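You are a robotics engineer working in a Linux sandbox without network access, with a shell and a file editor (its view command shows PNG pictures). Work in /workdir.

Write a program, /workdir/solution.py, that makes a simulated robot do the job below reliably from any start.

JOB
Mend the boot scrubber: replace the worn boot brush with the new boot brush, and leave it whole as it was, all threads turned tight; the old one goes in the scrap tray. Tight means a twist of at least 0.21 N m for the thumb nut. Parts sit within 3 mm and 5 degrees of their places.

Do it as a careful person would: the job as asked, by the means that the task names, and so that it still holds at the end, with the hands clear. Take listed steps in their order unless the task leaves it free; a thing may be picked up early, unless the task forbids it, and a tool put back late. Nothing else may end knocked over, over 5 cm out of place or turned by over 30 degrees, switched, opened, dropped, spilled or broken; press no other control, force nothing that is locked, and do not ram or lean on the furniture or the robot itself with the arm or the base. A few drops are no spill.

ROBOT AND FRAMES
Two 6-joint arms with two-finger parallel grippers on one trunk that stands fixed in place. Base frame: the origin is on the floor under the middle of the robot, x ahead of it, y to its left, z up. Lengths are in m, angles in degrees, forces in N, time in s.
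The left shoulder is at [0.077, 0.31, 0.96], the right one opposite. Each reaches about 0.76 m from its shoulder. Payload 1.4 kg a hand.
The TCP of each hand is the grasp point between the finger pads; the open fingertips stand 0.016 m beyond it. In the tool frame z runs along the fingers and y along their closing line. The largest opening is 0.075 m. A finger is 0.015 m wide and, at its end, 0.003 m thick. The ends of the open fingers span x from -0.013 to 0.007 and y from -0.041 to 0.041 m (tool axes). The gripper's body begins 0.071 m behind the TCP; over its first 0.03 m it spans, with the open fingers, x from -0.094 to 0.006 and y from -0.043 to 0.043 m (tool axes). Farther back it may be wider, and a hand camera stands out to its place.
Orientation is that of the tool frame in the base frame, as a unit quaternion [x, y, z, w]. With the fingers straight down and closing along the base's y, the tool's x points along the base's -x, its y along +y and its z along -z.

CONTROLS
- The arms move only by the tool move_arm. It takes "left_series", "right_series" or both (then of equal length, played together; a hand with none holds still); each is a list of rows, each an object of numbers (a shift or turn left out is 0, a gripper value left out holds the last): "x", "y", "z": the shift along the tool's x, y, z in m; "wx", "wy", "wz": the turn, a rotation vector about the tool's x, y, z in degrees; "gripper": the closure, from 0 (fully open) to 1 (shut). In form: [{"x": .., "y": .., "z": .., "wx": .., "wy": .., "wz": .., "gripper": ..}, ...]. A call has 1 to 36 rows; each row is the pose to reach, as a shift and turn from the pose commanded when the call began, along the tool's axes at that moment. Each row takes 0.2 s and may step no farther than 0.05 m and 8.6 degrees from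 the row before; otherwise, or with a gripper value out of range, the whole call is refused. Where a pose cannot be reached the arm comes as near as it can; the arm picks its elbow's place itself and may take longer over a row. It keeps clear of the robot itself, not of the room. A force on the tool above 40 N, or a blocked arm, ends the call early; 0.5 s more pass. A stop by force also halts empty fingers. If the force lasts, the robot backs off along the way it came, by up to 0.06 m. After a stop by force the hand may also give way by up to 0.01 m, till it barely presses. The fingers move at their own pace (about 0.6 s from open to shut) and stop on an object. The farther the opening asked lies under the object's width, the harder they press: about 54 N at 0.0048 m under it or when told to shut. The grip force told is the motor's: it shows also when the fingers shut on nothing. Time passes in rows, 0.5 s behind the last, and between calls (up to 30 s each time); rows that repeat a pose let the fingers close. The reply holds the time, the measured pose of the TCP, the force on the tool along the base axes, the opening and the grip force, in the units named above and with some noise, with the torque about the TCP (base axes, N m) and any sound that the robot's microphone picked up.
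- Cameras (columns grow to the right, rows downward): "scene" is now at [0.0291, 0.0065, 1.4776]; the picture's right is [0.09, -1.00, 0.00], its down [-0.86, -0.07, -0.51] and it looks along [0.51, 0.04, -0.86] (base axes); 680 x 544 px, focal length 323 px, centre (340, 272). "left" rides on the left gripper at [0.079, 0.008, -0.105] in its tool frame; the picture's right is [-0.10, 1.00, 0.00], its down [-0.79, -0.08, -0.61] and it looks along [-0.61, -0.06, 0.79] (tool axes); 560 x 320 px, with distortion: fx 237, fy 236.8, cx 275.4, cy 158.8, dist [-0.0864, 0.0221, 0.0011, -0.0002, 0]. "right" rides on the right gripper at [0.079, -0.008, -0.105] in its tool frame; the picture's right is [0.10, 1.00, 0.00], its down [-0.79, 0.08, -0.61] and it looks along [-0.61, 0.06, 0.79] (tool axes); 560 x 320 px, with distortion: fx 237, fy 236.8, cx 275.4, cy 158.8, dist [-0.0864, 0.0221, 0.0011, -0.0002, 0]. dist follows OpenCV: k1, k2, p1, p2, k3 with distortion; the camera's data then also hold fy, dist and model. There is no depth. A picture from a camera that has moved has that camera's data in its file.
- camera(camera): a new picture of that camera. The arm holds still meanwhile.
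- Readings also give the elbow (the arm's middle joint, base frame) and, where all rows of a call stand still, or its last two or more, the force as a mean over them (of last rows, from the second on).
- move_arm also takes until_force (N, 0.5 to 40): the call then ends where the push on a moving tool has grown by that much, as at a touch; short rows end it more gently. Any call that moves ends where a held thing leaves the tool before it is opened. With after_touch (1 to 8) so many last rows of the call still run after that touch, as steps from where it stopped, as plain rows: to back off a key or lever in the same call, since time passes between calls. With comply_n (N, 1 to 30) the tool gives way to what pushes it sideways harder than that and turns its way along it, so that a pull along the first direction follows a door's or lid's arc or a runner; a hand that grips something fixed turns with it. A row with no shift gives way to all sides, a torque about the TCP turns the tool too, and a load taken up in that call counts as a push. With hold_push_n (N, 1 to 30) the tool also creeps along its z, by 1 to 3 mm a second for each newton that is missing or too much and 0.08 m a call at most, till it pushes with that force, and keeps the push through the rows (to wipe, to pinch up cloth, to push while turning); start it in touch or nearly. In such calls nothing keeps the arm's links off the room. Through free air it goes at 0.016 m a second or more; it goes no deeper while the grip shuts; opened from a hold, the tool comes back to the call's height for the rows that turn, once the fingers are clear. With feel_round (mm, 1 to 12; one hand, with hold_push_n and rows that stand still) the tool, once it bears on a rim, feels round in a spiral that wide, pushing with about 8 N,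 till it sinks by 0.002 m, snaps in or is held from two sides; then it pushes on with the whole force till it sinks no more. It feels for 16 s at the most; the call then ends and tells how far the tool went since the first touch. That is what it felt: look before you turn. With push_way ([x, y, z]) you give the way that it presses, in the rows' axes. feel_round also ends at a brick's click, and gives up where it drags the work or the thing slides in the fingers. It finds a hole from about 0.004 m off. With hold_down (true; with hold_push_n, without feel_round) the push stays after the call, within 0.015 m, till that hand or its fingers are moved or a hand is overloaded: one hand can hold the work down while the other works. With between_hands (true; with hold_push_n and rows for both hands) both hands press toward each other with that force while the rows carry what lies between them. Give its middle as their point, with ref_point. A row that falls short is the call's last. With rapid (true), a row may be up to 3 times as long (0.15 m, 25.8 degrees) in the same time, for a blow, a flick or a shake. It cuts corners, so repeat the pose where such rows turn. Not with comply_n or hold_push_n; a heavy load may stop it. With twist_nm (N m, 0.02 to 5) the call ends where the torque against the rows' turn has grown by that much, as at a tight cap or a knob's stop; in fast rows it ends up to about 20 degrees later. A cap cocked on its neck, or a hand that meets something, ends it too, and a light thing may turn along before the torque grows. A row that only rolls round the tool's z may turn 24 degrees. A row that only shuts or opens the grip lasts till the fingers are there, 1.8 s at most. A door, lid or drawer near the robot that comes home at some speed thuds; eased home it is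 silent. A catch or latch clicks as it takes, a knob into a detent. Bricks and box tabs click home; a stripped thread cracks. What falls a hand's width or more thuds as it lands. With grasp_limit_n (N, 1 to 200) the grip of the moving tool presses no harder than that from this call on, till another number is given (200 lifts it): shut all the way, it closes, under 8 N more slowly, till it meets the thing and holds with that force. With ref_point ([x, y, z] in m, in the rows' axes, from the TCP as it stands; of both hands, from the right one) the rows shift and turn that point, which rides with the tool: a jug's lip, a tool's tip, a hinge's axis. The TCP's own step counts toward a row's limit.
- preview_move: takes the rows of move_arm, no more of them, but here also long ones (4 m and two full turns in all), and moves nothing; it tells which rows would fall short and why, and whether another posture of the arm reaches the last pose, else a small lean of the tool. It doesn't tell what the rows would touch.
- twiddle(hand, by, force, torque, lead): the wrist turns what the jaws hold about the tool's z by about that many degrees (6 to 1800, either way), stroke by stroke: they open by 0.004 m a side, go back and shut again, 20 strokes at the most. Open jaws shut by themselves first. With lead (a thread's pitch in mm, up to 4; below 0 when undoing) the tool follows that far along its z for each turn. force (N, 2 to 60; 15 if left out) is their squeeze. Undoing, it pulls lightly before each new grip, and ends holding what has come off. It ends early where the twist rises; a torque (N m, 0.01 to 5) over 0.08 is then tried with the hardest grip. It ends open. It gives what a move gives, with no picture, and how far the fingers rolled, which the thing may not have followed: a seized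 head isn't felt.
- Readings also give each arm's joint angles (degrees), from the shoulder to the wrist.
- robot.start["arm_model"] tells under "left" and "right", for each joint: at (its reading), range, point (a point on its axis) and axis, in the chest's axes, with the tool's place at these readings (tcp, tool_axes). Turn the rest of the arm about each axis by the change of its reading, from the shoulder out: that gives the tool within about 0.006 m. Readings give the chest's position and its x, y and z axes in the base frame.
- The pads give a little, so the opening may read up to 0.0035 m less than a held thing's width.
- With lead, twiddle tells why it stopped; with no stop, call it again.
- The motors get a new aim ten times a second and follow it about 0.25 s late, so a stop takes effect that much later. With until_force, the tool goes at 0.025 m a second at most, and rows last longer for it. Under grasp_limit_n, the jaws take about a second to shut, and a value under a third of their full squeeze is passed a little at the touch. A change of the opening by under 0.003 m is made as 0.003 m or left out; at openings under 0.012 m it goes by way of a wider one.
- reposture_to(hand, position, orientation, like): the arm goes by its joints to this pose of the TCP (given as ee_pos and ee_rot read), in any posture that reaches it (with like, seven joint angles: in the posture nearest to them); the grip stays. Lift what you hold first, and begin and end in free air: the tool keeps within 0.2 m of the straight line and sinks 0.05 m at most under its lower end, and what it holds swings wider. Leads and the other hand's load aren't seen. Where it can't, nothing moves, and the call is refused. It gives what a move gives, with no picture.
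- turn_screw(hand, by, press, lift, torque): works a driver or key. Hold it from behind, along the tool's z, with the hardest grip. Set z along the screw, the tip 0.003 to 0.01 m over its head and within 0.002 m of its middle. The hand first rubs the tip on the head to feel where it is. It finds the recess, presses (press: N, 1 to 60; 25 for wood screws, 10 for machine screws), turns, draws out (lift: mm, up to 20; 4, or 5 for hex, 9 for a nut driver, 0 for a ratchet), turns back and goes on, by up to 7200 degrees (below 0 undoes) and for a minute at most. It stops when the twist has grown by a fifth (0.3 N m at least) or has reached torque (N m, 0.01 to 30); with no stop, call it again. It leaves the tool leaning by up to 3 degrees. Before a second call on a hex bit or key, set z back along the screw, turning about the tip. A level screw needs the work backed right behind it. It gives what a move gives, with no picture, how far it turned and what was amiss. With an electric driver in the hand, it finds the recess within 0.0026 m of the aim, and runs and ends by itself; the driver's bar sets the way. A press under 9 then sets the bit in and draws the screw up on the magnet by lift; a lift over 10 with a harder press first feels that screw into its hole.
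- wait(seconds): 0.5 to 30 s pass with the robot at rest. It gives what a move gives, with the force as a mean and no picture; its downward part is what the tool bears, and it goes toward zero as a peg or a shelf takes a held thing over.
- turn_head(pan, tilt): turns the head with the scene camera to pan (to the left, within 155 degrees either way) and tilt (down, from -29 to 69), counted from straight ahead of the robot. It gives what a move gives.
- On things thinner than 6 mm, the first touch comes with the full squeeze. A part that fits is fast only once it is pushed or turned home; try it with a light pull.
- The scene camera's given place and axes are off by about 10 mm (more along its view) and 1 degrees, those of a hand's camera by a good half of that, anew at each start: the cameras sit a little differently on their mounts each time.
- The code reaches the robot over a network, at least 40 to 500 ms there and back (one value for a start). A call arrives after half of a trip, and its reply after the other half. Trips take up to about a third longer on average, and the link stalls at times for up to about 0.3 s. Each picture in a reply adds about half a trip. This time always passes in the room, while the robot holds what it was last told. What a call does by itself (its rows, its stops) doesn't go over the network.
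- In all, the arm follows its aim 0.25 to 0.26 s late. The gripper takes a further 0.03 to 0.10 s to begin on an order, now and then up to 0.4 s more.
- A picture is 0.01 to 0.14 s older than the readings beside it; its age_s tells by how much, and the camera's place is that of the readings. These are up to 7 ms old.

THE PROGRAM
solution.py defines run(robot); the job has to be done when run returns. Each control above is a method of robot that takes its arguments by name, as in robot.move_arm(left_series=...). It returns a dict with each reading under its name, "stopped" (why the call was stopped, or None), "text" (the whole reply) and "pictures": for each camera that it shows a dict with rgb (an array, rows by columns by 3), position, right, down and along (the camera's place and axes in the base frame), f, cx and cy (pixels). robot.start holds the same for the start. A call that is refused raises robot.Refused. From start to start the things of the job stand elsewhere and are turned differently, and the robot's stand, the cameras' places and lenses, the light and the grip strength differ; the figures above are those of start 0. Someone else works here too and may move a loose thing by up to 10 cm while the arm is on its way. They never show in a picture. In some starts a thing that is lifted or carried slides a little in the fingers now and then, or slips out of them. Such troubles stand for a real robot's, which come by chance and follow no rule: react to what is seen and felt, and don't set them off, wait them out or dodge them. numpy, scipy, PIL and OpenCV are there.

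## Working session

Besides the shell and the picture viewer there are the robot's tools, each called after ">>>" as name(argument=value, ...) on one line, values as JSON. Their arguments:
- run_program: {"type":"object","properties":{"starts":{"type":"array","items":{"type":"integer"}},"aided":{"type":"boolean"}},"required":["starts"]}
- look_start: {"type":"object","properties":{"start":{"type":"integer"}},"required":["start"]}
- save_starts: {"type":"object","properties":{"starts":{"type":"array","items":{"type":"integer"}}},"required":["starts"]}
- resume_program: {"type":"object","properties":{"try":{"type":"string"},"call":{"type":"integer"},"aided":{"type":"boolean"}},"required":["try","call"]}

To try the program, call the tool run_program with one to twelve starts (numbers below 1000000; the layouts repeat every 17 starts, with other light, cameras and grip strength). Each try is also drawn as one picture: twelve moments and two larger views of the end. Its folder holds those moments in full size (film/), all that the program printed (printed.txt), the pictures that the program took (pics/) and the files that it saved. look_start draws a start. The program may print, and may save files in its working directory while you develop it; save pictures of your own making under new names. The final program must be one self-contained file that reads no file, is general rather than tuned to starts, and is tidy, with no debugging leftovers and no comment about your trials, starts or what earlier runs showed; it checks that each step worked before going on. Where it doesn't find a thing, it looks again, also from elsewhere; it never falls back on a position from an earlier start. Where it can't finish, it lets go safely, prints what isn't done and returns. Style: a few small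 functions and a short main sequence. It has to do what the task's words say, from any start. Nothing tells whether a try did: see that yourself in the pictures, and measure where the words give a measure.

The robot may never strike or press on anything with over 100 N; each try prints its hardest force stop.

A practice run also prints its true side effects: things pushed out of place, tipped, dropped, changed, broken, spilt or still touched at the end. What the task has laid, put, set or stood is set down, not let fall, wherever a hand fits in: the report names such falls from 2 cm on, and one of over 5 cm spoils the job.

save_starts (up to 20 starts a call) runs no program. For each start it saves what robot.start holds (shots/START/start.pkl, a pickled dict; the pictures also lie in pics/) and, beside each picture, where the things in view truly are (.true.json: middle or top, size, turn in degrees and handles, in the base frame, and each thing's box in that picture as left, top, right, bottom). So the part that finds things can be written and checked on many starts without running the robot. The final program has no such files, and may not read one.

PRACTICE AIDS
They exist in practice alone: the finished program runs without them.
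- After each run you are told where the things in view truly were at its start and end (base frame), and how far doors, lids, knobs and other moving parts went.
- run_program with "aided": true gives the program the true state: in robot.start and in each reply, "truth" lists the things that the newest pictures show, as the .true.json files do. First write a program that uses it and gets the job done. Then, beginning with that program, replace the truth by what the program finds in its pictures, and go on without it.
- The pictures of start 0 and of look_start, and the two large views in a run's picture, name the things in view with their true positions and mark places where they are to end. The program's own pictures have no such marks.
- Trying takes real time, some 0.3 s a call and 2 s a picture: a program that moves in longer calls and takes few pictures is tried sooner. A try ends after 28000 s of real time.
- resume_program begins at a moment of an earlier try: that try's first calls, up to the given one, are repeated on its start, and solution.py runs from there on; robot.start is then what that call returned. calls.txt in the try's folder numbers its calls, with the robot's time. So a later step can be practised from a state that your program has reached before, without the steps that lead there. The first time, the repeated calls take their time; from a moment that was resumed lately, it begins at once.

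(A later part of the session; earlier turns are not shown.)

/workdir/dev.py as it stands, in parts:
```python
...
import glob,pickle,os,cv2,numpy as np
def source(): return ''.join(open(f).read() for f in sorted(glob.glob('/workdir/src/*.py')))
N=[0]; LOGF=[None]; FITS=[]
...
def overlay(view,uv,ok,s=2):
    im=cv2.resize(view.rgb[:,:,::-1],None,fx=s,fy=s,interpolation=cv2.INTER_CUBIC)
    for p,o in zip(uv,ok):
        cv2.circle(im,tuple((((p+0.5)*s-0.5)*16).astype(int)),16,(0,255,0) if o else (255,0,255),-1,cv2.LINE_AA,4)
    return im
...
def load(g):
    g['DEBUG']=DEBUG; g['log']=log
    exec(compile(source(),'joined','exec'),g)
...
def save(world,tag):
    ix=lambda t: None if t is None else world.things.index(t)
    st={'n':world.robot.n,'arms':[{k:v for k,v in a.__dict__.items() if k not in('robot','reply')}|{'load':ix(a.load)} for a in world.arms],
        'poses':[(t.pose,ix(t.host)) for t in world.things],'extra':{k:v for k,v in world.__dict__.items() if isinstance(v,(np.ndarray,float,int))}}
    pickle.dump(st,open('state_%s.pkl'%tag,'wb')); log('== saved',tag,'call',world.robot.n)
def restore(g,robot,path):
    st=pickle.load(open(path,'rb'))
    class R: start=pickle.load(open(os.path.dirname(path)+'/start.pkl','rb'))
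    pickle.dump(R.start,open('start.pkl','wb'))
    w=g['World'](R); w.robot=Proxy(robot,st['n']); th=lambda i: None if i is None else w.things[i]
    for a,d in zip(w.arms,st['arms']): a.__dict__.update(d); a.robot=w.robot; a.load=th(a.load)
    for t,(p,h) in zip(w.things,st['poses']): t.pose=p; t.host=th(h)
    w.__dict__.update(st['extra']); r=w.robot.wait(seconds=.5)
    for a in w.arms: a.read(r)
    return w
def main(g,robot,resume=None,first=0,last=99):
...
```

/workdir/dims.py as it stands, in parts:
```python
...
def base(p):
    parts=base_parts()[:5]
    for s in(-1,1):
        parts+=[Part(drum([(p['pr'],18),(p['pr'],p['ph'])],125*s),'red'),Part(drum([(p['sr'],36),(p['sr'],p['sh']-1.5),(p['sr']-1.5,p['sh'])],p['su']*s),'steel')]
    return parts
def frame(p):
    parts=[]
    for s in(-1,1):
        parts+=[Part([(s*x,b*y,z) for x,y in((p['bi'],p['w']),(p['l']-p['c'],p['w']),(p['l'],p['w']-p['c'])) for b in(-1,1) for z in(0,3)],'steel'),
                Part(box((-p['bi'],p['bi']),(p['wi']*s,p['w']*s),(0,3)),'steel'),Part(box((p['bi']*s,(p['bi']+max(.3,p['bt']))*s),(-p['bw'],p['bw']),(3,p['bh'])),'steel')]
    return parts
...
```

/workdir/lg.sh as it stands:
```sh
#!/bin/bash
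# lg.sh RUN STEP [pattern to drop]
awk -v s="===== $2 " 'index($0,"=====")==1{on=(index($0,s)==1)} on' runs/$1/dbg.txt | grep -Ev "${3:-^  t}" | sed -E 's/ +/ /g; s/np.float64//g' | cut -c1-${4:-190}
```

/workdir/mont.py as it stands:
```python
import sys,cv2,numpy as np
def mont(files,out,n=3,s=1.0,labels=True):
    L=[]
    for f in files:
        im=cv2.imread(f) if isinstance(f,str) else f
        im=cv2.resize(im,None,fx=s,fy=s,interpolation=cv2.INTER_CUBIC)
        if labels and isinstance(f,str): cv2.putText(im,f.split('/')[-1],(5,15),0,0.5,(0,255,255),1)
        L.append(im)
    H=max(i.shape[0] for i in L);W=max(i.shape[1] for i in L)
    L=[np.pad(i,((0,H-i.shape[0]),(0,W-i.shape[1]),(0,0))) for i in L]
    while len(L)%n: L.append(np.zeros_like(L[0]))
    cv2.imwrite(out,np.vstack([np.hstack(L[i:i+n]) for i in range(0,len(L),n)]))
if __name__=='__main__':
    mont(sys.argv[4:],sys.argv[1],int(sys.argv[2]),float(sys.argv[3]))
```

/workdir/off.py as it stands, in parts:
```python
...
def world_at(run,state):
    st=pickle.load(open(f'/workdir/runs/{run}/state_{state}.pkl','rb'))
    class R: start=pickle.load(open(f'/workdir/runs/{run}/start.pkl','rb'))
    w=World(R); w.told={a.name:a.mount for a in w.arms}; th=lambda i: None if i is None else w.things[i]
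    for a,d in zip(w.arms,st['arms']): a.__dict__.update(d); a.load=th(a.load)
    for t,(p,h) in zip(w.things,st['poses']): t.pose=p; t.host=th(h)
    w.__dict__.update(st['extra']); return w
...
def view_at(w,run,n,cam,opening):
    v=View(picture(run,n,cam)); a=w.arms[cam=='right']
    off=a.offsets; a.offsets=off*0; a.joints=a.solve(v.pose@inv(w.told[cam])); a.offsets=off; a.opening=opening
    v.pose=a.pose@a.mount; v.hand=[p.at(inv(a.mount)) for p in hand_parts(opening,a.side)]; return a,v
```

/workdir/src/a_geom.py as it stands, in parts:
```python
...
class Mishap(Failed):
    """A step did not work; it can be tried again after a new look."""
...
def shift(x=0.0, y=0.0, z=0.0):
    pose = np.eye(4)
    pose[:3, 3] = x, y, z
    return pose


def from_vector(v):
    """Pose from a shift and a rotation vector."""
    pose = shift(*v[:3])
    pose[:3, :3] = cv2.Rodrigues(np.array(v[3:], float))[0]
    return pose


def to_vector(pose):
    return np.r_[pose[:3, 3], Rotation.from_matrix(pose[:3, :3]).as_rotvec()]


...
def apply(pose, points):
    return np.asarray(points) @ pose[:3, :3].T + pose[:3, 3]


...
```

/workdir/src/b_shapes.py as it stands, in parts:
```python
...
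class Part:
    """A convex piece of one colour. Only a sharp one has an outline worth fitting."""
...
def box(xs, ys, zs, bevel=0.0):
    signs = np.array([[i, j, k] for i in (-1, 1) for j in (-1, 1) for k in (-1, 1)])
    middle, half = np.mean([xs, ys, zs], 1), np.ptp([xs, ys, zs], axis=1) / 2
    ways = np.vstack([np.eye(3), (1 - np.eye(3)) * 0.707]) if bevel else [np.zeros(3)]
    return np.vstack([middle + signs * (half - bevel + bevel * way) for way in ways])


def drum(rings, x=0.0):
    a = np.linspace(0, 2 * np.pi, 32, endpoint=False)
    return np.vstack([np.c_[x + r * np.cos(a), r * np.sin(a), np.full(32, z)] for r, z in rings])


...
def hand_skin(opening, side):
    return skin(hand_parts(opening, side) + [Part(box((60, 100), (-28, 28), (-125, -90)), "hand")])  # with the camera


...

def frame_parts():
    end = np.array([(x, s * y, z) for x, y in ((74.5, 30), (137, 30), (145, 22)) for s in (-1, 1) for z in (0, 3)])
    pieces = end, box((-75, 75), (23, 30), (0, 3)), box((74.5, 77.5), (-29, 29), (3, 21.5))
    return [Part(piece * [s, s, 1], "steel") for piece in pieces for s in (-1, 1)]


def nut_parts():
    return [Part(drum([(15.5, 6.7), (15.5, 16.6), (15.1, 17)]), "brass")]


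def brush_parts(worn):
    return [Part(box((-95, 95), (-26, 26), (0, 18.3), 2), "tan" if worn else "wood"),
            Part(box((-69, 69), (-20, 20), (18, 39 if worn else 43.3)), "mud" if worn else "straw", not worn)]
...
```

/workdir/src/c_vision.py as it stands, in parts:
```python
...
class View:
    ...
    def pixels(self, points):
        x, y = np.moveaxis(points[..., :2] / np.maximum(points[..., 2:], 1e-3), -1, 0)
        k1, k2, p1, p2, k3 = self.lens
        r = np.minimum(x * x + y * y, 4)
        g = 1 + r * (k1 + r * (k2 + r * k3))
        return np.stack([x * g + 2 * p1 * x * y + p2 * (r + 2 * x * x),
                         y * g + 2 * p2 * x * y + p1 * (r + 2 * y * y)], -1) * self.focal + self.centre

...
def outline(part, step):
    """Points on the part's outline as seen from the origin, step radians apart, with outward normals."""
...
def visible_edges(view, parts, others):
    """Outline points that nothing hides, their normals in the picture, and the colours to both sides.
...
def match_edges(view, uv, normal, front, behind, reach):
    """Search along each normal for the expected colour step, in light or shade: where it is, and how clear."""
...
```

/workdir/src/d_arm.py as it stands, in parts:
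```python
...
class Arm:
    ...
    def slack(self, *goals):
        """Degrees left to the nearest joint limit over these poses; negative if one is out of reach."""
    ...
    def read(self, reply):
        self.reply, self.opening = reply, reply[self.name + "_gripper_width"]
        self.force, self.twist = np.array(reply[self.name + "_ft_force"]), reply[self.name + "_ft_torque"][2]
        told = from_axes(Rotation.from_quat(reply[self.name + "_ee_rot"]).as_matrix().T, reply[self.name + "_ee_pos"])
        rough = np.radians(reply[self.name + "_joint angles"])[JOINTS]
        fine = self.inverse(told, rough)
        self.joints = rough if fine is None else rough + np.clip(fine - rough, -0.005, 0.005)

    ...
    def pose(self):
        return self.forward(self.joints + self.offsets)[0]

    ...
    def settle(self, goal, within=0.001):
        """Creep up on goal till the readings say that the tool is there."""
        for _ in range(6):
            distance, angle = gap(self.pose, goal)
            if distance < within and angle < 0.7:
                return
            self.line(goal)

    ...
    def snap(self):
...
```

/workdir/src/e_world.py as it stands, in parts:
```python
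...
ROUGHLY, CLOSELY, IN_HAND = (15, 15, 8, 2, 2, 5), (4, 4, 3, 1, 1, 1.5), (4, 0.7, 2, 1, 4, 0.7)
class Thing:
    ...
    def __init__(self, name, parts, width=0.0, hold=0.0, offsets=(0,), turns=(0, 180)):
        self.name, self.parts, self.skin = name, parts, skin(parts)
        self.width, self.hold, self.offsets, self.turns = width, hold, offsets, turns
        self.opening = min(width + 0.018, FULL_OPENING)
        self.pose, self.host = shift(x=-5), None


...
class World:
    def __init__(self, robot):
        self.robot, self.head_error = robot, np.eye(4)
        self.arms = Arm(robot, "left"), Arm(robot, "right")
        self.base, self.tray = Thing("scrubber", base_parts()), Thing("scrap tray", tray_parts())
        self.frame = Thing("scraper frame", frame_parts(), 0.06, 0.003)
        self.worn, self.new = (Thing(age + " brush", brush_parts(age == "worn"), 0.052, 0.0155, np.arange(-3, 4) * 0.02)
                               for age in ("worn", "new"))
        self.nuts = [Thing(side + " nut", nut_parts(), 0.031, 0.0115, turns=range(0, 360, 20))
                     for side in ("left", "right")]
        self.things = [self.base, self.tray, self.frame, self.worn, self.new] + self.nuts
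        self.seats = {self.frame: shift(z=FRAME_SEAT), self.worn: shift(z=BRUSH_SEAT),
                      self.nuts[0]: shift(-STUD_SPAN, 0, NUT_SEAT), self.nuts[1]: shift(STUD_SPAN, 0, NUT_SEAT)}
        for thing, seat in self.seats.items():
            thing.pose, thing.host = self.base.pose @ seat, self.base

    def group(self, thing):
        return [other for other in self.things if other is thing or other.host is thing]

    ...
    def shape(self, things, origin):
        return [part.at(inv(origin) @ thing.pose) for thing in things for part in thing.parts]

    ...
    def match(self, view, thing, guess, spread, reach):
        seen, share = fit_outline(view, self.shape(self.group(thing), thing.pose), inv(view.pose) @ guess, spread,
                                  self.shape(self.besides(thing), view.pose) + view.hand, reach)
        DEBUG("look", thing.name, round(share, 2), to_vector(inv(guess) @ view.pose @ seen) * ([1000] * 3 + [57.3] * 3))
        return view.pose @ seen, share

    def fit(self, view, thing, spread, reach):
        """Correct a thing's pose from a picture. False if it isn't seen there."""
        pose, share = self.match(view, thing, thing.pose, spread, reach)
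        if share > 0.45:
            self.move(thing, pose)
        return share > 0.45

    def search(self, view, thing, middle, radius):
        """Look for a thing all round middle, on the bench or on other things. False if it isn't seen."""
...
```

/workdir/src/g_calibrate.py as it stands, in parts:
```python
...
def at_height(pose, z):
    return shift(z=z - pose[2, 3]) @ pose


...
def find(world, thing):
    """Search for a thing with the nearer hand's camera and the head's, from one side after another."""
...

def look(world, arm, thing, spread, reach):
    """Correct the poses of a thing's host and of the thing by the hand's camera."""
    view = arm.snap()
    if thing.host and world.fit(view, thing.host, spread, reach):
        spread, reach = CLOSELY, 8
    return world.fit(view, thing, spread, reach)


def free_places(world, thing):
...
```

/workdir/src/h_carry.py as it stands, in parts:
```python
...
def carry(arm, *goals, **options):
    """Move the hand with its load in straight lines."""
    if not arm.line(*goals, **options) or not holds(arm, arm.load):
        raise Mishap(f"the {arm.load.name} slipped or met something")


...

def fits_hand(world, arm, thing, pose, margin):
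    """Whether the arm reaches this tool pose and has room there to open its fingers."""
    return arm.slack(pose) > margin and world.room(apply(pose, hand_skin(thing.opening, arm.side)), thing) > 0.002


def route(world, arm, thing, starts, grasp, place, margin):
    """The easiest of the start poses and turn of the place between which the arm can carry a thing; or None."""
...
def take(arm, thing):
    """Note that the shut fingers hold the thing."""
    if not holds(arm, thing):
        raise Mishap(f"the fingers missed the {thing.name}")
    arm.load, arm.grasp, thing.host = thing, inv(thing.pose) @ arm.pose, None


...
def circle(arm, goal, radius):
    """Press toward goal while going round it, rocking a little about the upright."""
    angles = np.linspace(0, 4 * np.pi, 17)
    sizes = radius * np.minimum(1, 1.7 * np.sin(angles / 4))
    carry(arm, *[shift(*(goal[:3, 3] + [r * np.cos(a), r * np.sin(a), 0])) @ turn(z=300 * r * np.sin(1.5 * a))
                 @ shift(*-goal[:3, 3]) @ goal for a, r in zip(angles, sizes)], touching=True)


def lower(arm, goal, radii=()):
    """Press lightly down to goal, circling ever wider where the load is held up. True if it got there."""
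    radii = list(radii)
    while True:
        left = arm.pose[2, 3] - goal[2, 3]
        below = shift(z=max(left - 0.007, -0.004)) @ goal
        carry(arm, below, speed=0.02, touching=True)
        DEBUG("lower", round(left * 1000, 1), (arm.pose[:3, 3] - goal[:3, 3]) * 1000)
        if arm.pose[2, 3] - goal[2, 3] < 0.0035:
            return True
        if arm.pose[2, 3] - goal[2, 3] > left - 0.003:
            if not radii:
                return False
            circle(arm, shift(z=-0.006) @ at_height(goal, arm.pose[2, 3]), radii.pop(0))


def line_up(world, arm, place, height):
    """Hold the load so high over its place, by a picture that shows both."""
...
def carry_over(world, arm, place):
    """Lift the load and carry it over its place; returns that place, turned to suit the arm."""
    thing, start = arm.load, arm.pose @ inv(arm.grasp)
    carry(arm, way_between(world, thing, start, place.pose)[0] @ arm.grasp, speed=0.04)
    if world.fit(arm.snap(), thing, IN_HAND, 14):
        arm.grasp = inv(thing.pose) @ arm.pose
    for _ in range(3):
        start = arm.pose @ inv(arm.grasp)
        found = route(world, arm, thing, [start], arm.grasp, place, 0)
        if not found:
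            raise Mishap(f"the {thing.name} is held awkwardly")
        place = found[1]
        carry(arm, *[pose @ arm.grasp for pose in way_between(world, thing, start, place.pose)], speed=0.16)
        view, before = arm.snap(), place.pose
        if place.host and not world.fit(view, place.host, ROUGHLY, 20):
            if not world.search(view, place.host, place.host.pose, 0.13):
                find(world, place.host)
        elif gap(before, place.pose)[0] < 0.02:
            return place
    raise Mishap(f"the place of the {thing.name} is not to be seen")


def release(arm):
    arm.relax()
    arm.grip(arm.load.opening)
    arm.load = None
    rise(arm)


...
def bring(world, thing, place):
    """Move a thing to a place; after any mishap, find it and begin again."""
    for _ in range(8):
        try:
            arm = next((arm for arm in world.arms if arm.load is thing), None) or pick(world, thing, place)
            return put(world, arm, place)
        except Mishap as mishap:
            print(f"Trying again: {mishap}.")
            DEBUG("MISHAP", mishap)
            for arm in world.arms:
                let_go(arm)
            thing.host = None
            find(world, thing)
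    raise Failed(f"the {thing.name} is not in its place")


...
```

View /workdir/tmp/m.png

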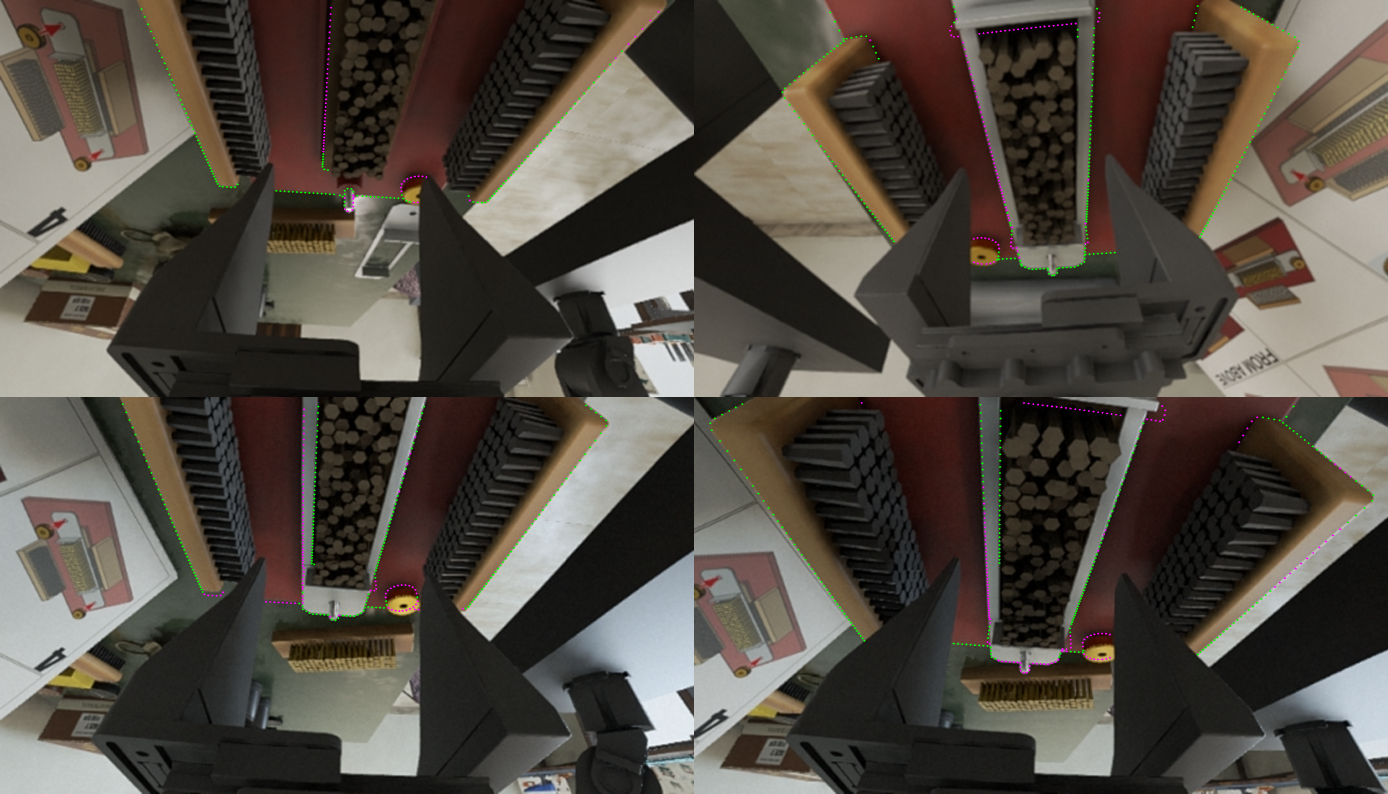

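```bash
cd /workdir; cat > tmp/a.py <<'E'
import sys; sys.path.insert(0,'/workdir')
from off import *
import mont,glob
DEBUG=lambda *a:None
import off; off.DEBUG=DEBUG
for run,cam,ns in(('017_start44','right',[32,34,37,39,41,138,140,223,225]),('017_start37','left',[17,20,22,24,27,55,58,222,224]),('017_start37','right',[32,34,37,39,41,139,141]),('017_start34','left',[17,20,22,24,27,56,58])):
    data=[]
    for n in ns:
        st=0 if n<100 else 1 if n<200 else 2
        w=world_at(run,st)
        try: a,v=view_at(w,run,n,cam,.075 if n<50 or n>200 else .049)
        except FileNotFoundError: continue
        w.fit(v,w.base,(20,20,20,4,4,4),24); w.fit(v,w.base,ROUGHLY,12)
        data.append([v,w.shape(w.group(w.base),w.base.pose),inv(v.pose)@w.base.pose,v.focal.copy(),v.centre.copy(),v.lens.copy()])
    x=np.zeros(4+6*len(data))
    def setk(d,x): v=d[0]; v.focal=d[3]*(1+x[0]); v.centre=d[4]+x[1:3]*100; v.lens=d[5]+[x[3],0,0,0,0]
    for it in range(5):
        M=[]
        for i,d in enumerate(data):
            setk(d,x); v=d[0]; P=d[2]@from_vector(x[4+6*i:10+6*i])
            pts,nr,fr,bh=visible_edges(v,[p.at(P) for p in d[1]],v.hand); f,c=match_edges(v,v.pixels(pts),nr,fr,bh,7 if it<3 else 4)
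            M.append((apply(inv(P),pts),nr,f,c))
        def res(x):
            R=[]
            for i,(d,(L,nr,f,c)) in enumerate(zip(data,M)):
                setk(d,x); R.append(((d[0].pixels(apply(d[2]@from_vector(x[4+6*i:10+6*i]),L))-f)*nr).sum(1)*c)
            return np.concatenate(R)
        if it==0: r0=res(x)
        x=least_squares(res,x,loss='cauchy',f_scale=.7,x_scale=.001).x
    r=res(x); print(run,cam,len(data),d[3],d[4],'df%% %.2f dc %.1f %.1f dk %.3f'%(x[0]*100,x[1]*100,x[2]*100,x[3]),'rms',np.median(abs(r0[r0!=0])).round(2),np.median(abs(r[r!=0])).round(2))
E
time python tmp/a.py
```

```text
017_start44 right 9 [237.  236.8] [275.4 158.8] df% -0.09 dc -0.5 0.8 dk -0.004 rms 0.34 0.32
017_start37 left 9 [237.  236.8] [275.4 158.8] df% -0.45 dc -0.6 0.9 dk -0.004 rms 0.43 0.41
017_start37 right 7 [237.  236.8] [275.4 158.8] df% -0.51 dc -2.0 0.9 dk -0.008 rms 0.39 0.36
017_start34 left 7 [237.  236.8] [275.4 158.8] df% 0.32 dc -1.3 0.3 dk 0.002 rms 0.41 0.39
real	0m19.725s
user	0m27.704s
sys	0m0.115s
```

```bash
cd /workdir; cat > tmp/a.py <<'E'
import sys; sys.path.insert(0,'/workdir')
from off import *
import mont
w=world_at('017_start44',2); a,v=view_at(w,'017_start44',225,'right',.075)
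P0=w.base.pose.copy()
for d in(-.008,0,.008):
    p,s=w.match(v,w.base,P0@shift(d),ROUGHLY,24); print(to_vector(inv(P0)@p)*([1000]*3+[57.3]*3))
    if d==0: im=dev.overlay(*dev.FITS[-1],s=3)
cv2.imwrite('tmp/m.png',im[:720,200:1600])
E
python tmp/a.py
```

```text
look scrubber 0.6 [ 6.28 -2.16  2.04  0.37  0.36 -0.09] fit 0
[-1.72313528 -2.16493335  2.04118569  0.36622408  0.35528812 -0.09223096]
look scrubber 0.6 [-1.72 -2.17  2.05  0.36  0.35 -0.1 ] fit 0
[-1.7214142  -2.17091683  2.05058004  0.36478963  0.35424763 -0.09505722]
look scrubber 0.61 [-9.72 -2.16  2.04  0.37  0.36 -0.09] fit 0
[-1.72141407 -2.15937338  2.03838996  0.36813619  0.35932361 -0.09004116]
```

View /workdir/tmp/m.png

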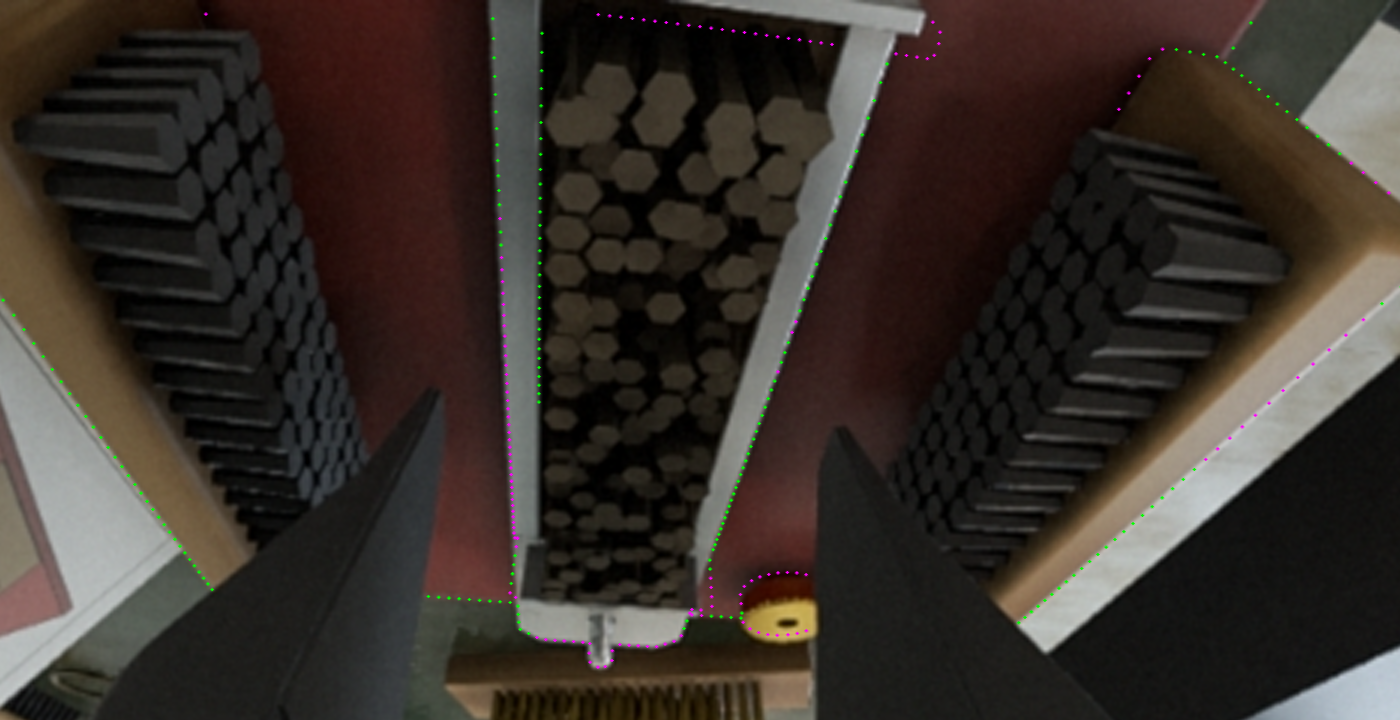

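```bash
cd /workdir; cat > tmp/a.py <<'E'
import sys; sys.path.insert(0,'/workdir')
from off import *
import off; off.DEBUG=lambda *a:None
data=[]
for run,cam,ns in(('017_start44','right',[32,34,37,39,41,138,140,223,225]),('017_start44','left',[17,20,22,24,27]),('017_start37','left',[17,20,22,24,27,55,58,222,224]),('017_start37','right',[32,34,37,39,41,139,141]),('017_start34','left',[17,20,22,24,27,56,58])):
    for n in ns:
        st=0 if n<100 else 1 if n<200 else 2
        w=world_at(run,st)
        try: a,v=view_at(w,run,n,cam,.075 if n<50 or n>200 else .049)
        except FileNotFoundError: continue
        w.fit(v,w.base,(20,20,20,4,4,4),24); w.fit(v,w.base,ROUGHLY,12)
        data.append((v,inv(v.pose)@w.frame.pose,w.shape([t for t in w.group(w.base) if t is not w.frame],v.pose)+v.hand))
def parts(xi,th,hw,h,wl,ww):
    end = np.array([(x, s * y, z) for x, y in ((wl, 30), (137, 30), (145, 22)) for s in (-1, 1) for z in (0, 3)])
    pieces = end, box((-wl-.5, wl+.5), (ww, 30), (0, 3)), box((xi, xi+th), (-hw, hw), (3, h))
    return [Part(piece * [s, s, 1], "steel") for piece in pieces for s in (-1, 1)]
def score(x):
    S=0;N=0
    for v,P,oth in data:
        pts,nr,fr,bh=visible_edges(v,[p.at(P) for p in parts(*x)],oth)
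        if len(pts)<3: continue
        uv=v.pixels(pts); f,c=match_edges(v,uv,nr,fr,bh,4); m=((uv-f)*nr).sum(1); S+=(c*np.exp(-m*m/2/1.2**2)).sum()-.3*len(pts)
    return S
x=np.array([74.5,3,29,21.5,74.5,23.])
for it in range(2):
  for k,ds in((0,range(-2,8)),(2,np.arange(-4,2,1.)),(3,range(-4,4)),(1,(-1.5,-1,0,1)),(4,range(-3,6,1)),(5,(-1,-.5,0,.5,1,1.5))):
    ds=np.array(ds)/(it+1); sc=[score(x+d*np.eye(6)[k]) for d in ds]; x=x+ds[np.argmax(sc)]*np.eye(6)[k]; print(k,x,np.round(sc).astype(int))
E
time python tmp/a.py
```

```text
0 [75.5  3.  29.  21.5 74.5 23. ] [1645 1787 1978 2018 1984 1847 1766 1715 1682 1665]
2 [75.5  3.  27.  21.5 74.5 23. ] [2056 2070 2073 2057 2018 1991]
3 [75.5  3.  27.  21.5 74.5 23. ] [1830 1867 1937 2023 2073 2060 1994 1909]
1 [75.5  4.  27.  21.5 74.5 23. ] [2024 2041 2073 2107]
4 [75.5  4.  27.  21.5 74.5 23. ] [2031 2045 2073 2107 2061 2061 2051 2056 2061]
5 [75.5  4.  27.  21.5 74.5 22.5] [2195 2205 2107 1959 1747 1588]
0 [76.   4.  27.  21.5 74.5 22.5] [2143 2186 2205 2213 2175 2100 2024 1961 1910 1875]
2 [76.   4.  26.  21.5 74.5 22.5] [2202 2211 2223 2221 2213 2195]
3 [76.   4.  26.  22.5 74.5 22.5] [2026 2067 2117 2173 2223 2256 2263 2250]
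1 [76.   4.5 26.  22.5 74.5 22.5] [2249 2256 2263 2268]
4 [76.   4.5 26.  22.5 74.5 22.5] [2206 2217 2242 2268 2252 2197 2181 2180 2170]
5 [76.    4.5  26.   22.5  74.5  22.25] [2257 2283 2268 2224 2171 2122]
real	0m29.458s
user	0m29.404s
sys	0m0.220s
```

```bash
cd /workdir; python - <<'E'
import cv2,mont
ims=[]
for f,b in(('017_start37/pics/058_left',None),('017_start37/pics/141_right',None),('017_start37/pics/027_left',None),('017_start37/pics/245_left',None)):
    im=cv2.imread('runs/%s.png'%f); ims.append(im)
mont.mont(ims,'tmp/m.png',2,1.25)
E
```

```text
(no output)
```

View /workdir/tmp/m.png

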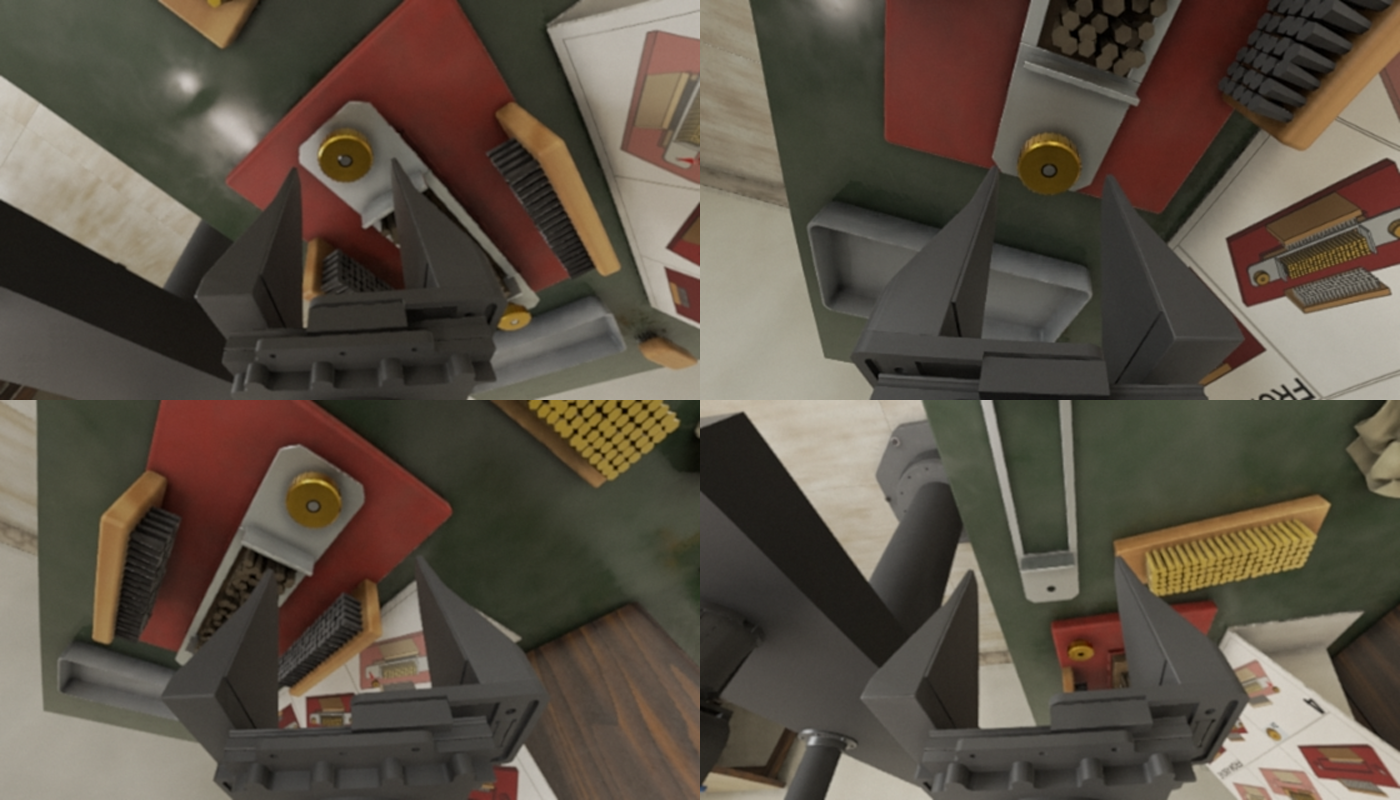

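```bash
cd /workdir; python - <<'E'
s=open('tmp/a.py').read()
s=s[:s.index('x=np.array([74.5')]+'''
from scipy.optimize import minimize
for x0 in([79,3,27,22,74.5,22.25],[81,3,27,23,74.5,22.25]):
    x0=np.array(x0,float); r=minimize(lambda x:-score(x),x0,method='Nelder-Mead',options=dict(initial_simplex=np.vstack([x0,x0+np.diag([1,-.5,.7,1,.5,.3])]),maxfev=130)); print(r.x.round(2),r.fun)
'''
open('tmp/a.py','w').write(s)
E
time python tmp/a.py
```

```text
[77.09  2.65 26.63 23.6  74.66 22.29] -2282.523405342144
[77.16  2.11 26.93 23.74 74.96 22.33] -2266.5908912256996
real	1m8.077s
user	1m7.983s
sys	0m0.252s
```

```bash
cd /workdir; cat > ed.py <<'E'
def sub(f,a,b):
    f='/workdir/src/'+f if not f.endswith('dev.py') else f
    s=open(f).read(); assert s.count(a)==1,(f,a,s.count(a)); open(f,'w').write(s.replace(a,b))
def func(f,name,new):
    """replace a top-level function"""
    import re
    f='/workdir/src/'+f; s=open(f).read(); i=s.index('def %s('%name); m=re.search(r'\n\n\n|\n*\Z',s[i:])
    open(f,'w').write(s[:i]+new.strip('\n')+s[i+m.start():])
E
python - <<'E'
from ed import *
func('b_shapes.py','frame_parts','''
def frame_parts():
    end = np.array([(x, s * y, z) for x, y in ((74.7, 30), (137, 30), (145, 22)) for s in (-1, 1) for z in (0, 3)])
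    pieces = end, box((-75, 75), (22.3, 30), (0, 3)), box((77, 79.8), (-26.8, 26.8), (3, 23.6))
    holes = [Part(drum([(4.5, 3), (4.5, 3.1)], 125 * s), "black") for s in (-1, 1)]
    return [Part(piece * [s, s, 1], "steel") for piece in pieces for s in (-1, 1)] + holes
''')
func('b_shapes.py','nut_parts','''
def nut_parts():
    """The side mirrors what is around it, so only the top has an outline."""
    return [Part(drum([(15.5, 6.7), (15.5, 16.5)]), "brass", False), Part(drum([(15.5, 16.5), (15.2, 17)]), "brass"),
            Part(drum([(4.2, 17), (4.2, 17.1)]), "black")]
''')
sub('e_world.py','self.pose, self.host = shift(x=-5), None','self.pose, self.host, self.seated = shift(x=-5), None, False')
sub('e_world.py','thing.pose, thing.host = self.base.pose @ seat, self.base','thing.pose, thing.host, thing.seated = self.base.pose @ seat, self.base, True')
func('g_calibrate.py','look','''
def look(world, arm, thing, spread, reach):
    """Correct the poses of a thing's host and of the thing by the hand's camera. False if it isn't seen."""
    view = arm.snap()
    if thing.host and world.fit(view, thing.host, spread, reach):
        return thing.seated or world.fit(view, thing, CLOSELY, 10)
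    return not thing.seated and world.fit(view, thing, spread, reach)
''')
sub('h_carry.py','arm.load, arm.grasp, thing.host = thing, inv(thing.pose) @ arm.pose, None','arm.load, arm.grasp, thing.host, thing.seated = thing, inv(thing.pose) @ arm.pose, None, False')
func('h_carry.py','fits_hand','''
def fits_hand(world, arm, thing, pose, margin):
    """Whether the arm reaches this tool pose, so many degrees inside its limits, with room to open its fingers."""
    room = world.room(apply(pose, hand_skin(thing.opening, arm.side)), thing)
    return arm.slack(pose) > margin and room > min(0.002, 0.0015 * margin - 0.003)
''')
sub('h_carry.py','''        found = route(world, arm, thing, [start], arm.grasp, place, 0)
''','''        found = next(filter(None, (route(world, arm, thing, [start], arm.grasp, place, m) for m in (4, 2, 0))), None)
''')
func('h_carry.py','lower','''
def lower(arm, goal, radii=()):
    """Press lightly down to goal, circling ever wider where the load is held up. True if it got there."""
    radii, aim = list(radii), arm.pose[2, 3] - goal[2, 3]
    while True:
        aim = max(aim - 0.006, -0.004)
        carry(arm, shift(z=aim) @ goal, speed=0.03, touching=True)
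        left = arm.pose[2, 3] - goal[2, 3]
        DEBUG("lower", round(aim * 1000, 1), (arm.pose[:3, 3] - goal[:3, 3]) * 1000)
        if left < 0.003:
            return True
        if left - aim >= 0.007:
            if not radii:
                return False
            circle(arm, shift(z=left - 0.006) @ goal, radii.pop(0))
            aim = arm.pose[2, 3] - goal[2, 3]
''')
func('h_carry.py','insert','''X''') if 0 else None
func('h_carry.py','put','''
def insert(world, arm, place):
    """Work the load into a snug place."""
    for _ in range(4):
        for height in (0.016, 0.005):
            line_up(world, arm, place, place.depth + height)
        goal = place.pose @ arm.grasp
        arm.settle(shift(z=place.depth + 0.004) @ goal, 0.0008)
        DEBUG("aligned", (arm.pose[:3, 3] - goal[:3, 3]) * 1000)
        if lower(arm, goal, (0.003, 0.004, 0.005)):
            circle(arm, shift(z=-0.006) @ at_height(goal, arm.pose[2, 3]), 0.003)
            DEBUG("seated", (arm.pose[:3, 3] - goal[:3, 3]) * 1000)
            return
        carry(arm, shift(z=place.depth + 0.012) @ goal, speed=0.04)
    raise Mishap(f"the {arm.load.name} does not go into its place")


def put(world, arm, place):
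    """Set the load down in its place and see that it lies there."""
    thing, place = arm.load, carry_over(world, arm, place)
    if place.snug:
        insert(world, arm, place)
    else:
        line_up(world, arm, place, place.depth + 0.016)
        lower(arm, shift(z=-0.02) @ place.pose @ arm.grasp)
    release(arm)
    thing.pose, thing.host = place.pose, place.host
    seen = look(world, arm, thing, ROUGHLY, 12)
    astray = norm(apply(thing.pose, thing.skin) - apply(place.pose, thing.skin), axis=1).max()
    DEBUG("put", thing.name, seen, round(astray * 1000, 1))
    if not seen or astray > (0.005 if place.snug else 0.025):
        raise Mishap(f"the {thing.name} does not lie in its place")
    if place.snug:
        thing.pose, thing.seated = place.pose, True
''')
sub('h_carry.py','''    for _ in range(8):
        try:''','''    for attempt in range(8):
        try:''')
sub('h_carry.py','''            thing.host = None
            find(world, thing)''','''            if not thing.seated or attempt > 2:
                thing.host, thing.seated = None, False
            find(world, thing.host or thing)''')
sub('dev.py',"(t.pose,ix(t.host)) for","(t.pose,ix(t.host),t.seated) for")
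sub('dev.py',"for t,(p,h) in zip(w.things,st['poses']): t.pose=p; t.host=th(h)","for t,(p,h,*s) in zip(w.things,st['poses']): t.pose=p; t.host=th(h); t.seated=s[0] if s else t is w.worn")
E
sed -i "s/for t,(p,h) in zip(w.things,st\['poses'\]): t.pose=p; t.host=th(h)/for t,(p,h,*s) in zip(w.things,st['poses']): t.pose=p; t.host=th(h); t.seated=bool(s and s[0])/" off.py
cat > res.sh <<'E'
#!/bin/bash
# res.sh RUN STATE [last]  -> solution.py resumes after that step; no args: whole job
if [ -z "$1" ]; then A=""; else A=",resume='/workdir/runs/$1/state_$2.pkl',first=$(($2+1)),last=${3:-99}"; grep "saved $2 " runs/$1/dbg.txt; fi
cat > solution.py <<F
import sys; sys.path.insert(0,'/workdir')
import dev; dev.load(globals())
def run(robot): dev.main(globals(),robot$A)
F
E
chmod +x res.sh; ./res.sh 017_start37 3; python -c "import solution"
```

```text
== saved 3 call 211
```

>>> resume_program(try="017_start37", call=211, aided=true)

```text
start 37: the program ran to its end; ended at 450 s after 75 calls; force stops 0; side effects: none; picture: runs/018_start37/film.png
truly, at the start (base frame, m): scrubber base middle [0.452, 0.017, 0.819], turned -87.0 degrees; new boot brush middle [0.511, 0.273, 0.802], turned 10.0 degrees; scraper frame middle [0.452, 0.017, 0.828], turned -87.0 degrees; thumb nut middle [0.444, 0.142, 0.828], turned -87.0 degrees; thumb nut middle [0.459, -0.108, 0.828], turned -87.0 degrees; worn boot brush middle [0.452, 0.017, 0.818], turned -87.0 degrees; scrap top [0.432, -0.292, 0.784], turned -89.0 degrees; scrap tray middle [0.432, -0.292, 0.795], turned -89.0 degrees; right bench drawer middle [0.456, -0.237, 0.662], slid to 0.0 (shut 0.0, open 0.33); scrubber leaflet middle [0.69, -0.092, 0.913], turned -87.0 degrees; middle bench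 drawer middle [0.456, 0.27, 0.662], slid to 0.0 (shut 0.0, open 0.33)
truly, at the end (base frame, m): scrubber base middle [0.451, 0.017, 0.819], turned -86.0 degrees; new boot brush middle [0.451, 0.026, 0.824], turned -86.0 degrees; scraper frame middle [0.347, 0.351, 0.791], turned -90.0 degrees; thumb nut middle [0.375, 0.138, 0.807], turned -140.0 degrees; thumb nut middle [0.393, -0.113, 0.807], turned -146.0 degrees; worn boot brush middle [0.445, -0.296, 0.803], turned 180.0 degrees; scrap top [0.432, -0.292, 0.784], turned -89.0 degrees; scrap tray middle [0.432, -0.292, 0.795], turned -89.0 degrees; middle bench drawer middle [0.456, 0.27, 0.662], slid to 0.0 (shut 0.0, open 0.33); right bench drawer middle [0.456, -0.237, 0.662], slid to 0.0 (shut 0.0, open 0.33); sole brush middle [0.6, -0.43, 0.797], turned -70.0 degrees
truly, parts that move: right bench drawer slides from 0 (shut) to 330 (open) mm: 0 at the start, 0 to 0 on the way, 0 at the end; middle bench drawer slides from 0 (shut) to 330 (open) mm: 0 at the start, 0 to 0 on the way, 0 at the end; left small cupboard door turns from 0 (shut) to 112 (open) degrees: 0 at the start, 0 to 0 on the way, 0 at the end; right small cupboard door turns from 0 (shut) to 112 (open) degrees: 0 at the start, 0 to 0 on the way, 0 at the end
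Trying again: the new brush does not lie in its place.
FAILED fit the new brush neither arm can bring the new brush to its place
```

```bash
cd /workdir; ./lg.sh 018_start37 4 '^  t|^ +truth'; ./lg.sh 018_start37 5 '^look.*XX' 150 | sed -n '1,60p' | grep -v "^cand"
```

```text
===== 4 put the worn brush in the scrap tray
plan worn brush right 20 0.0 55.26332642099257 0.8150538754395313
look scrubber 0.75 [ 4.12 -9.88 -0.73 0.61 0.87 0.02] fit (1, 195)
look scrubber 0.59 [ 0.2 0.15 -0.8 1.15 0.94 0.71] fit (2, 217)
look worn brush 0.64 [ 0.03 -0.08 0.14 0.03 -1.94 -0.29] fit (3, 58)
look scrap tray 0.96 [ 2.03 -1.15 -0.27 -0.07 0.16 -0.4 ] fit (4, 47)
look scrap tray 0.97 [-0.6 -0.88 0.42 -0.49 -0.29 -0.15] fit (5, 88)
look worn brush 0.85 [-0. 0.06 -0.1 -0.03 -0.1 -0.02] fit (6, 59)
lower 54.9 [-1.68 1.07 53.72]
lower 48.9 [-0.02 -1.1 49.12]
lower 42.9 [-0.63 0.28 43.67]
lower 36.9 [-0.45 0.38 37.19]
lower 30.9 [ 0.02 -1.6 31.31]
lower 24.9 [ 0.12 0.97 25.7 ]
lower 18.9 [ 3.6 -0.9 23.85]
lower 12.9 [10.52 0.39 21.05]
look scrap tray 0.61 [-1.06 1.11 1.26 -1.44 2.93 0.85] fit (7, 184)
look worn brush 0.96 [ 0.39 -0.5 0.49 -0. -0.51 -1.51] fit (8, 68)
put worn brush True 3.4
== saved 4 call 241
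===== 5 fit the new brush
plan new brush left 10 0.0 14.022848397481482 -50.087715401180105
 t388.7 r n 7 [ 255.93 -319.48 1029.02] F [ 1.7 0.9 -1.3] Tz -0.06 w 70.5 g 0.1 {'rapid': True}
 t389.7 l n 1 [ 258.16 319.89 1030.47] F [ 0. 0.9 -0.5] Tz -0.01 w 69.6 g 0.1 
 t392.1 l n 9 [502.76 270.3 905.1 ] F [-9. 1.3 -2.6] Tz -0.05 w 69.6 g 0.0 {'rapid': True}
look new brush 0.68 [17.36 8.93 -5.26 -0.17 1.39 0.04] fit (9, 196)
 t394.1 l n 5 [517.31 281.87 836.33] F [-2.5 -0.9 1.8] Tz 0.02 w 69.6 g 0.1 
look new brush 0.88 [-0.5 3.29 1.54 2.17 -0.11 0.12] fit (10, 201)
 t395.3 l n 2 [515.26 284.43 813.48] F [-4.1 0.9 0.7] Tz -0.03 w 69.6 g 0.0 
 t396.1 l n 1 [518.67 283.46 814.8 ] F [-3.6 0.6 -2.3] Tz -0.01 w 69.6 g 0.1 
 t396.9 l n 1 [518.16 284.45 815.91] F [-5.3 1. -1.7] Tz 0.02 w 69.6 g 0.1 
 t398.2 l n 3 [517.29 284.34 802.02] F [2.5 0.1 1.2] Tz -0.02 w 69.6 g 0.0 
 t399.7 l n 1 [517.39 284.55 801.22] F [-4.3 0.5 1.8] Tz 0.01 w 51.6 g 58.2 
 t402.7 l n 12 [515.12 283.83 884.25] F [-0.2 0.6 -3.2] Tz -0.03 w 51.6 g 57.9 
look new brush 0.7 [ 2.82 1.06 -1.52 -0.47 -0.4 0.41] fit (11, 203)
 t408.0 l n 22 [447.47 23.94 894.74] F [-8.3 5.6 -3.1] Tz -0.01 w 51.6 g 57.6 
look scrubber 0.99 [-3.15 9.39 1.44 -2.09 -1.49 -0.84] fit (12, 122)
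 t409.7 l n 4 [459.96 28.57 849.33] F [-0.6 0.8 0. ] Tz 0.06 w 51.6 g 58.1 
 t410.6 l n 1 [458.39 27.23 847.54] F [-3.1 2.1 -1. ] Tz 0.02 w 51.6 g 57.7 
look scrubber 0.97 [ 0.02 -0.54 -0.59 0.72 0.12 -0.02] fit (13, 147)
look new brush 0.76 [-0.41 -0.57 0.56 -0.92 0.27 -0.2 ] fit (14, 212)
 t411.7 l n 1 [457.44 29.23 831.64] F [ 4.4 -2.2 -0.5] Tz -0.03 w 51.6 g 58.0 
 t412.5 l n 1 [457.19 28.89 832.63] F [ 4.8 -2.8 -2.2] Tz -0.05 w 51.6 g 58.2 
 t413.4 l n 1 [460.48 26.73 838. ] F [ 0.4 -0.2 -2.1] Tz -0.04 w 51.6 g 58.0 
 t414.2 l n 1 [457.09 27.79 837.93] F [-0.5 1.1 -2. ] Tz -0.01 w 51.6 g 58.4 
 t415.0 l n 1 [457.58 28.8 835.07] F [ 1. -1.1 0.2] Tz 0.02 w 51.6 g 58.0 
look scrubber 0.93 [ 0.31 -0.16 0.55 0.19 -0.02 0.14] fit (15, 164)
look new brush 0.79 [-0.78 -0.41 0.99 -1.05 0.74 -0. ] fit (16, 173)
 t416.1 l n 1 [455.97 28.67 829.38] F [ 7.8 -5.3 -2.5] Tz -0.01 w 51.6 g 58.2 
 t417.0 l n 1 [455.59 27.36 831.48] F [ 5. -3.8 -1.6] Tz -0.04 w 51.6 g 57.7 
 t417.9 l n 1 [456.78 27.98 832.32] F [ 3.7 -3.6 -2.2] Tz 0.0 w 51.6 g 58.0 
 t418.7 l n 1 [456.39 26.87 832.7 ] F [ 5.7 -3.7 -1.8] Tz -0.01 w 51.6 g 57.1 
 t419.5 l n 1 [456.48 27.98 833.83] F [-4.2 3.6 -2.4] Tz 0.0 w 51.6 g 58.1 
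 t420.3 l n 1 [459.68 26.62 835.82] F [-2.5 1.7 -1.4] Tz 0.01 w 51.6 g 57.5 
aligned [ 2.39 -0.69 12.47]
 truth 271 ('scrubber ', 451, 17, 819, -86.0, 0) ('new boot ', 451, 24, 835, -87.0, 2) ('scraper f', 347, 351, 791, -90.0, 0) ('thumb nut', 375, 138, 
 t421.5 l n 2 [457.99 25.98 831.25] F [1.3 0.1 0.3] Tz -0.02 w 51.6 g 57.8 
lower 6.5 [ 0.71 -1.34 7.9 ]
 t422.5 l n 2 [458.48 27.4 829.64] F [ 4.3 -2.4 2.6] Tz -0.03 w 51.6 g 57.6 
lower 0.5 [1.19 0.09 6.29]
 t423.5 l n 2 [457.9 25.98 828.54] F [ 0.3 -0.7 2.3] Tz 0.03 w 51.6 g 58.0 
lower -4.0 [ 0.61 -1.34 5.19]
 t427.6 l n 17 [457.97 28.7 828.04] F [ 6. -5.3 0.3] Tz 0.01 w 51.6 g 57.9 
 t428.6 l n 2 [456.6 26.86 826.65] F [ 2.4 -1.3 2.1] Tz -0.02 w 51.6 g 57.2 
lower -1.3 [-0.69 -0.46 3.3 ]
 t429.6 l n 2 [457.97 29. 826.05] F [ 0.8 -0.1 2.4] Tz 0.02 w 51.6 g 57.3 
lower -4.0 [0.68 1.68 2.7 ]
 t433.7 l n 17 [458.27 29.09 826.37] F [ 2.5 -2.9 0.3] Tz -0.01 w 51.6 g 57.4 
seated [0.98 1.78 3.02]
 t434.5 l n 1 [458.56 29.19 826.59] F [ 3.8 -3.3 -0.9] Tz 0.04 w 51.6 g 57.0 
 t436.4 l n 1 [457.67 28.68 826.08] F [-0.3 0.5 0.2] Tz -0.01 w 69.6 g 0.1 
 t437.9 l n 4 [458.62 29.2 906.87] F [-8. 5.3 -2.8] Tz 0.01 w 69.6 g 0.1 
look scrubber 0.7 [-1.02 1.22 -0.36 -0.44 0.07 0.05] fit (17, 349)
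look new brush 0.81 [-11.31 0.3 6.11 2.15 0.49 0.71] fit (18, 146)
put new brush True 14.0
 truth 282 ('scrubber ', 451, 17, 819, -86.0, 0) ('new boot ', 451, 26, 824, -86.0, 2) ('scraper f', 347, 351, 791, -90.0, 0) ('thumb nut', 375, 138, 
MISHAP the new brush does not lie in its place
 truth 282 ('scrubber ', 451, 17, 819, -86.0, 0) ('new boot ', 451, 26, 824, -86.0, 2) ('scraper f', 347, 351, 791, -90.0, 0) ('thumb nut', 375, 138, 
 t439.7 l n 4 [457.13 36.51 968.06] F [ 2.4 -2.4 -0.9] Tz 0.01 w 69.6 g 0.1 {'rapid': True}
look new brush 0.75 [-2.42 0.86 0.77 0.01 0. -0.72] fit (19, 53)
```

```bash
cd /workdir; python mont.py tmp/m.png 2 0.62 runs/018_start37/fits/0{10,11,13,14,15,18}.jpg
```

```text
(no output)
```

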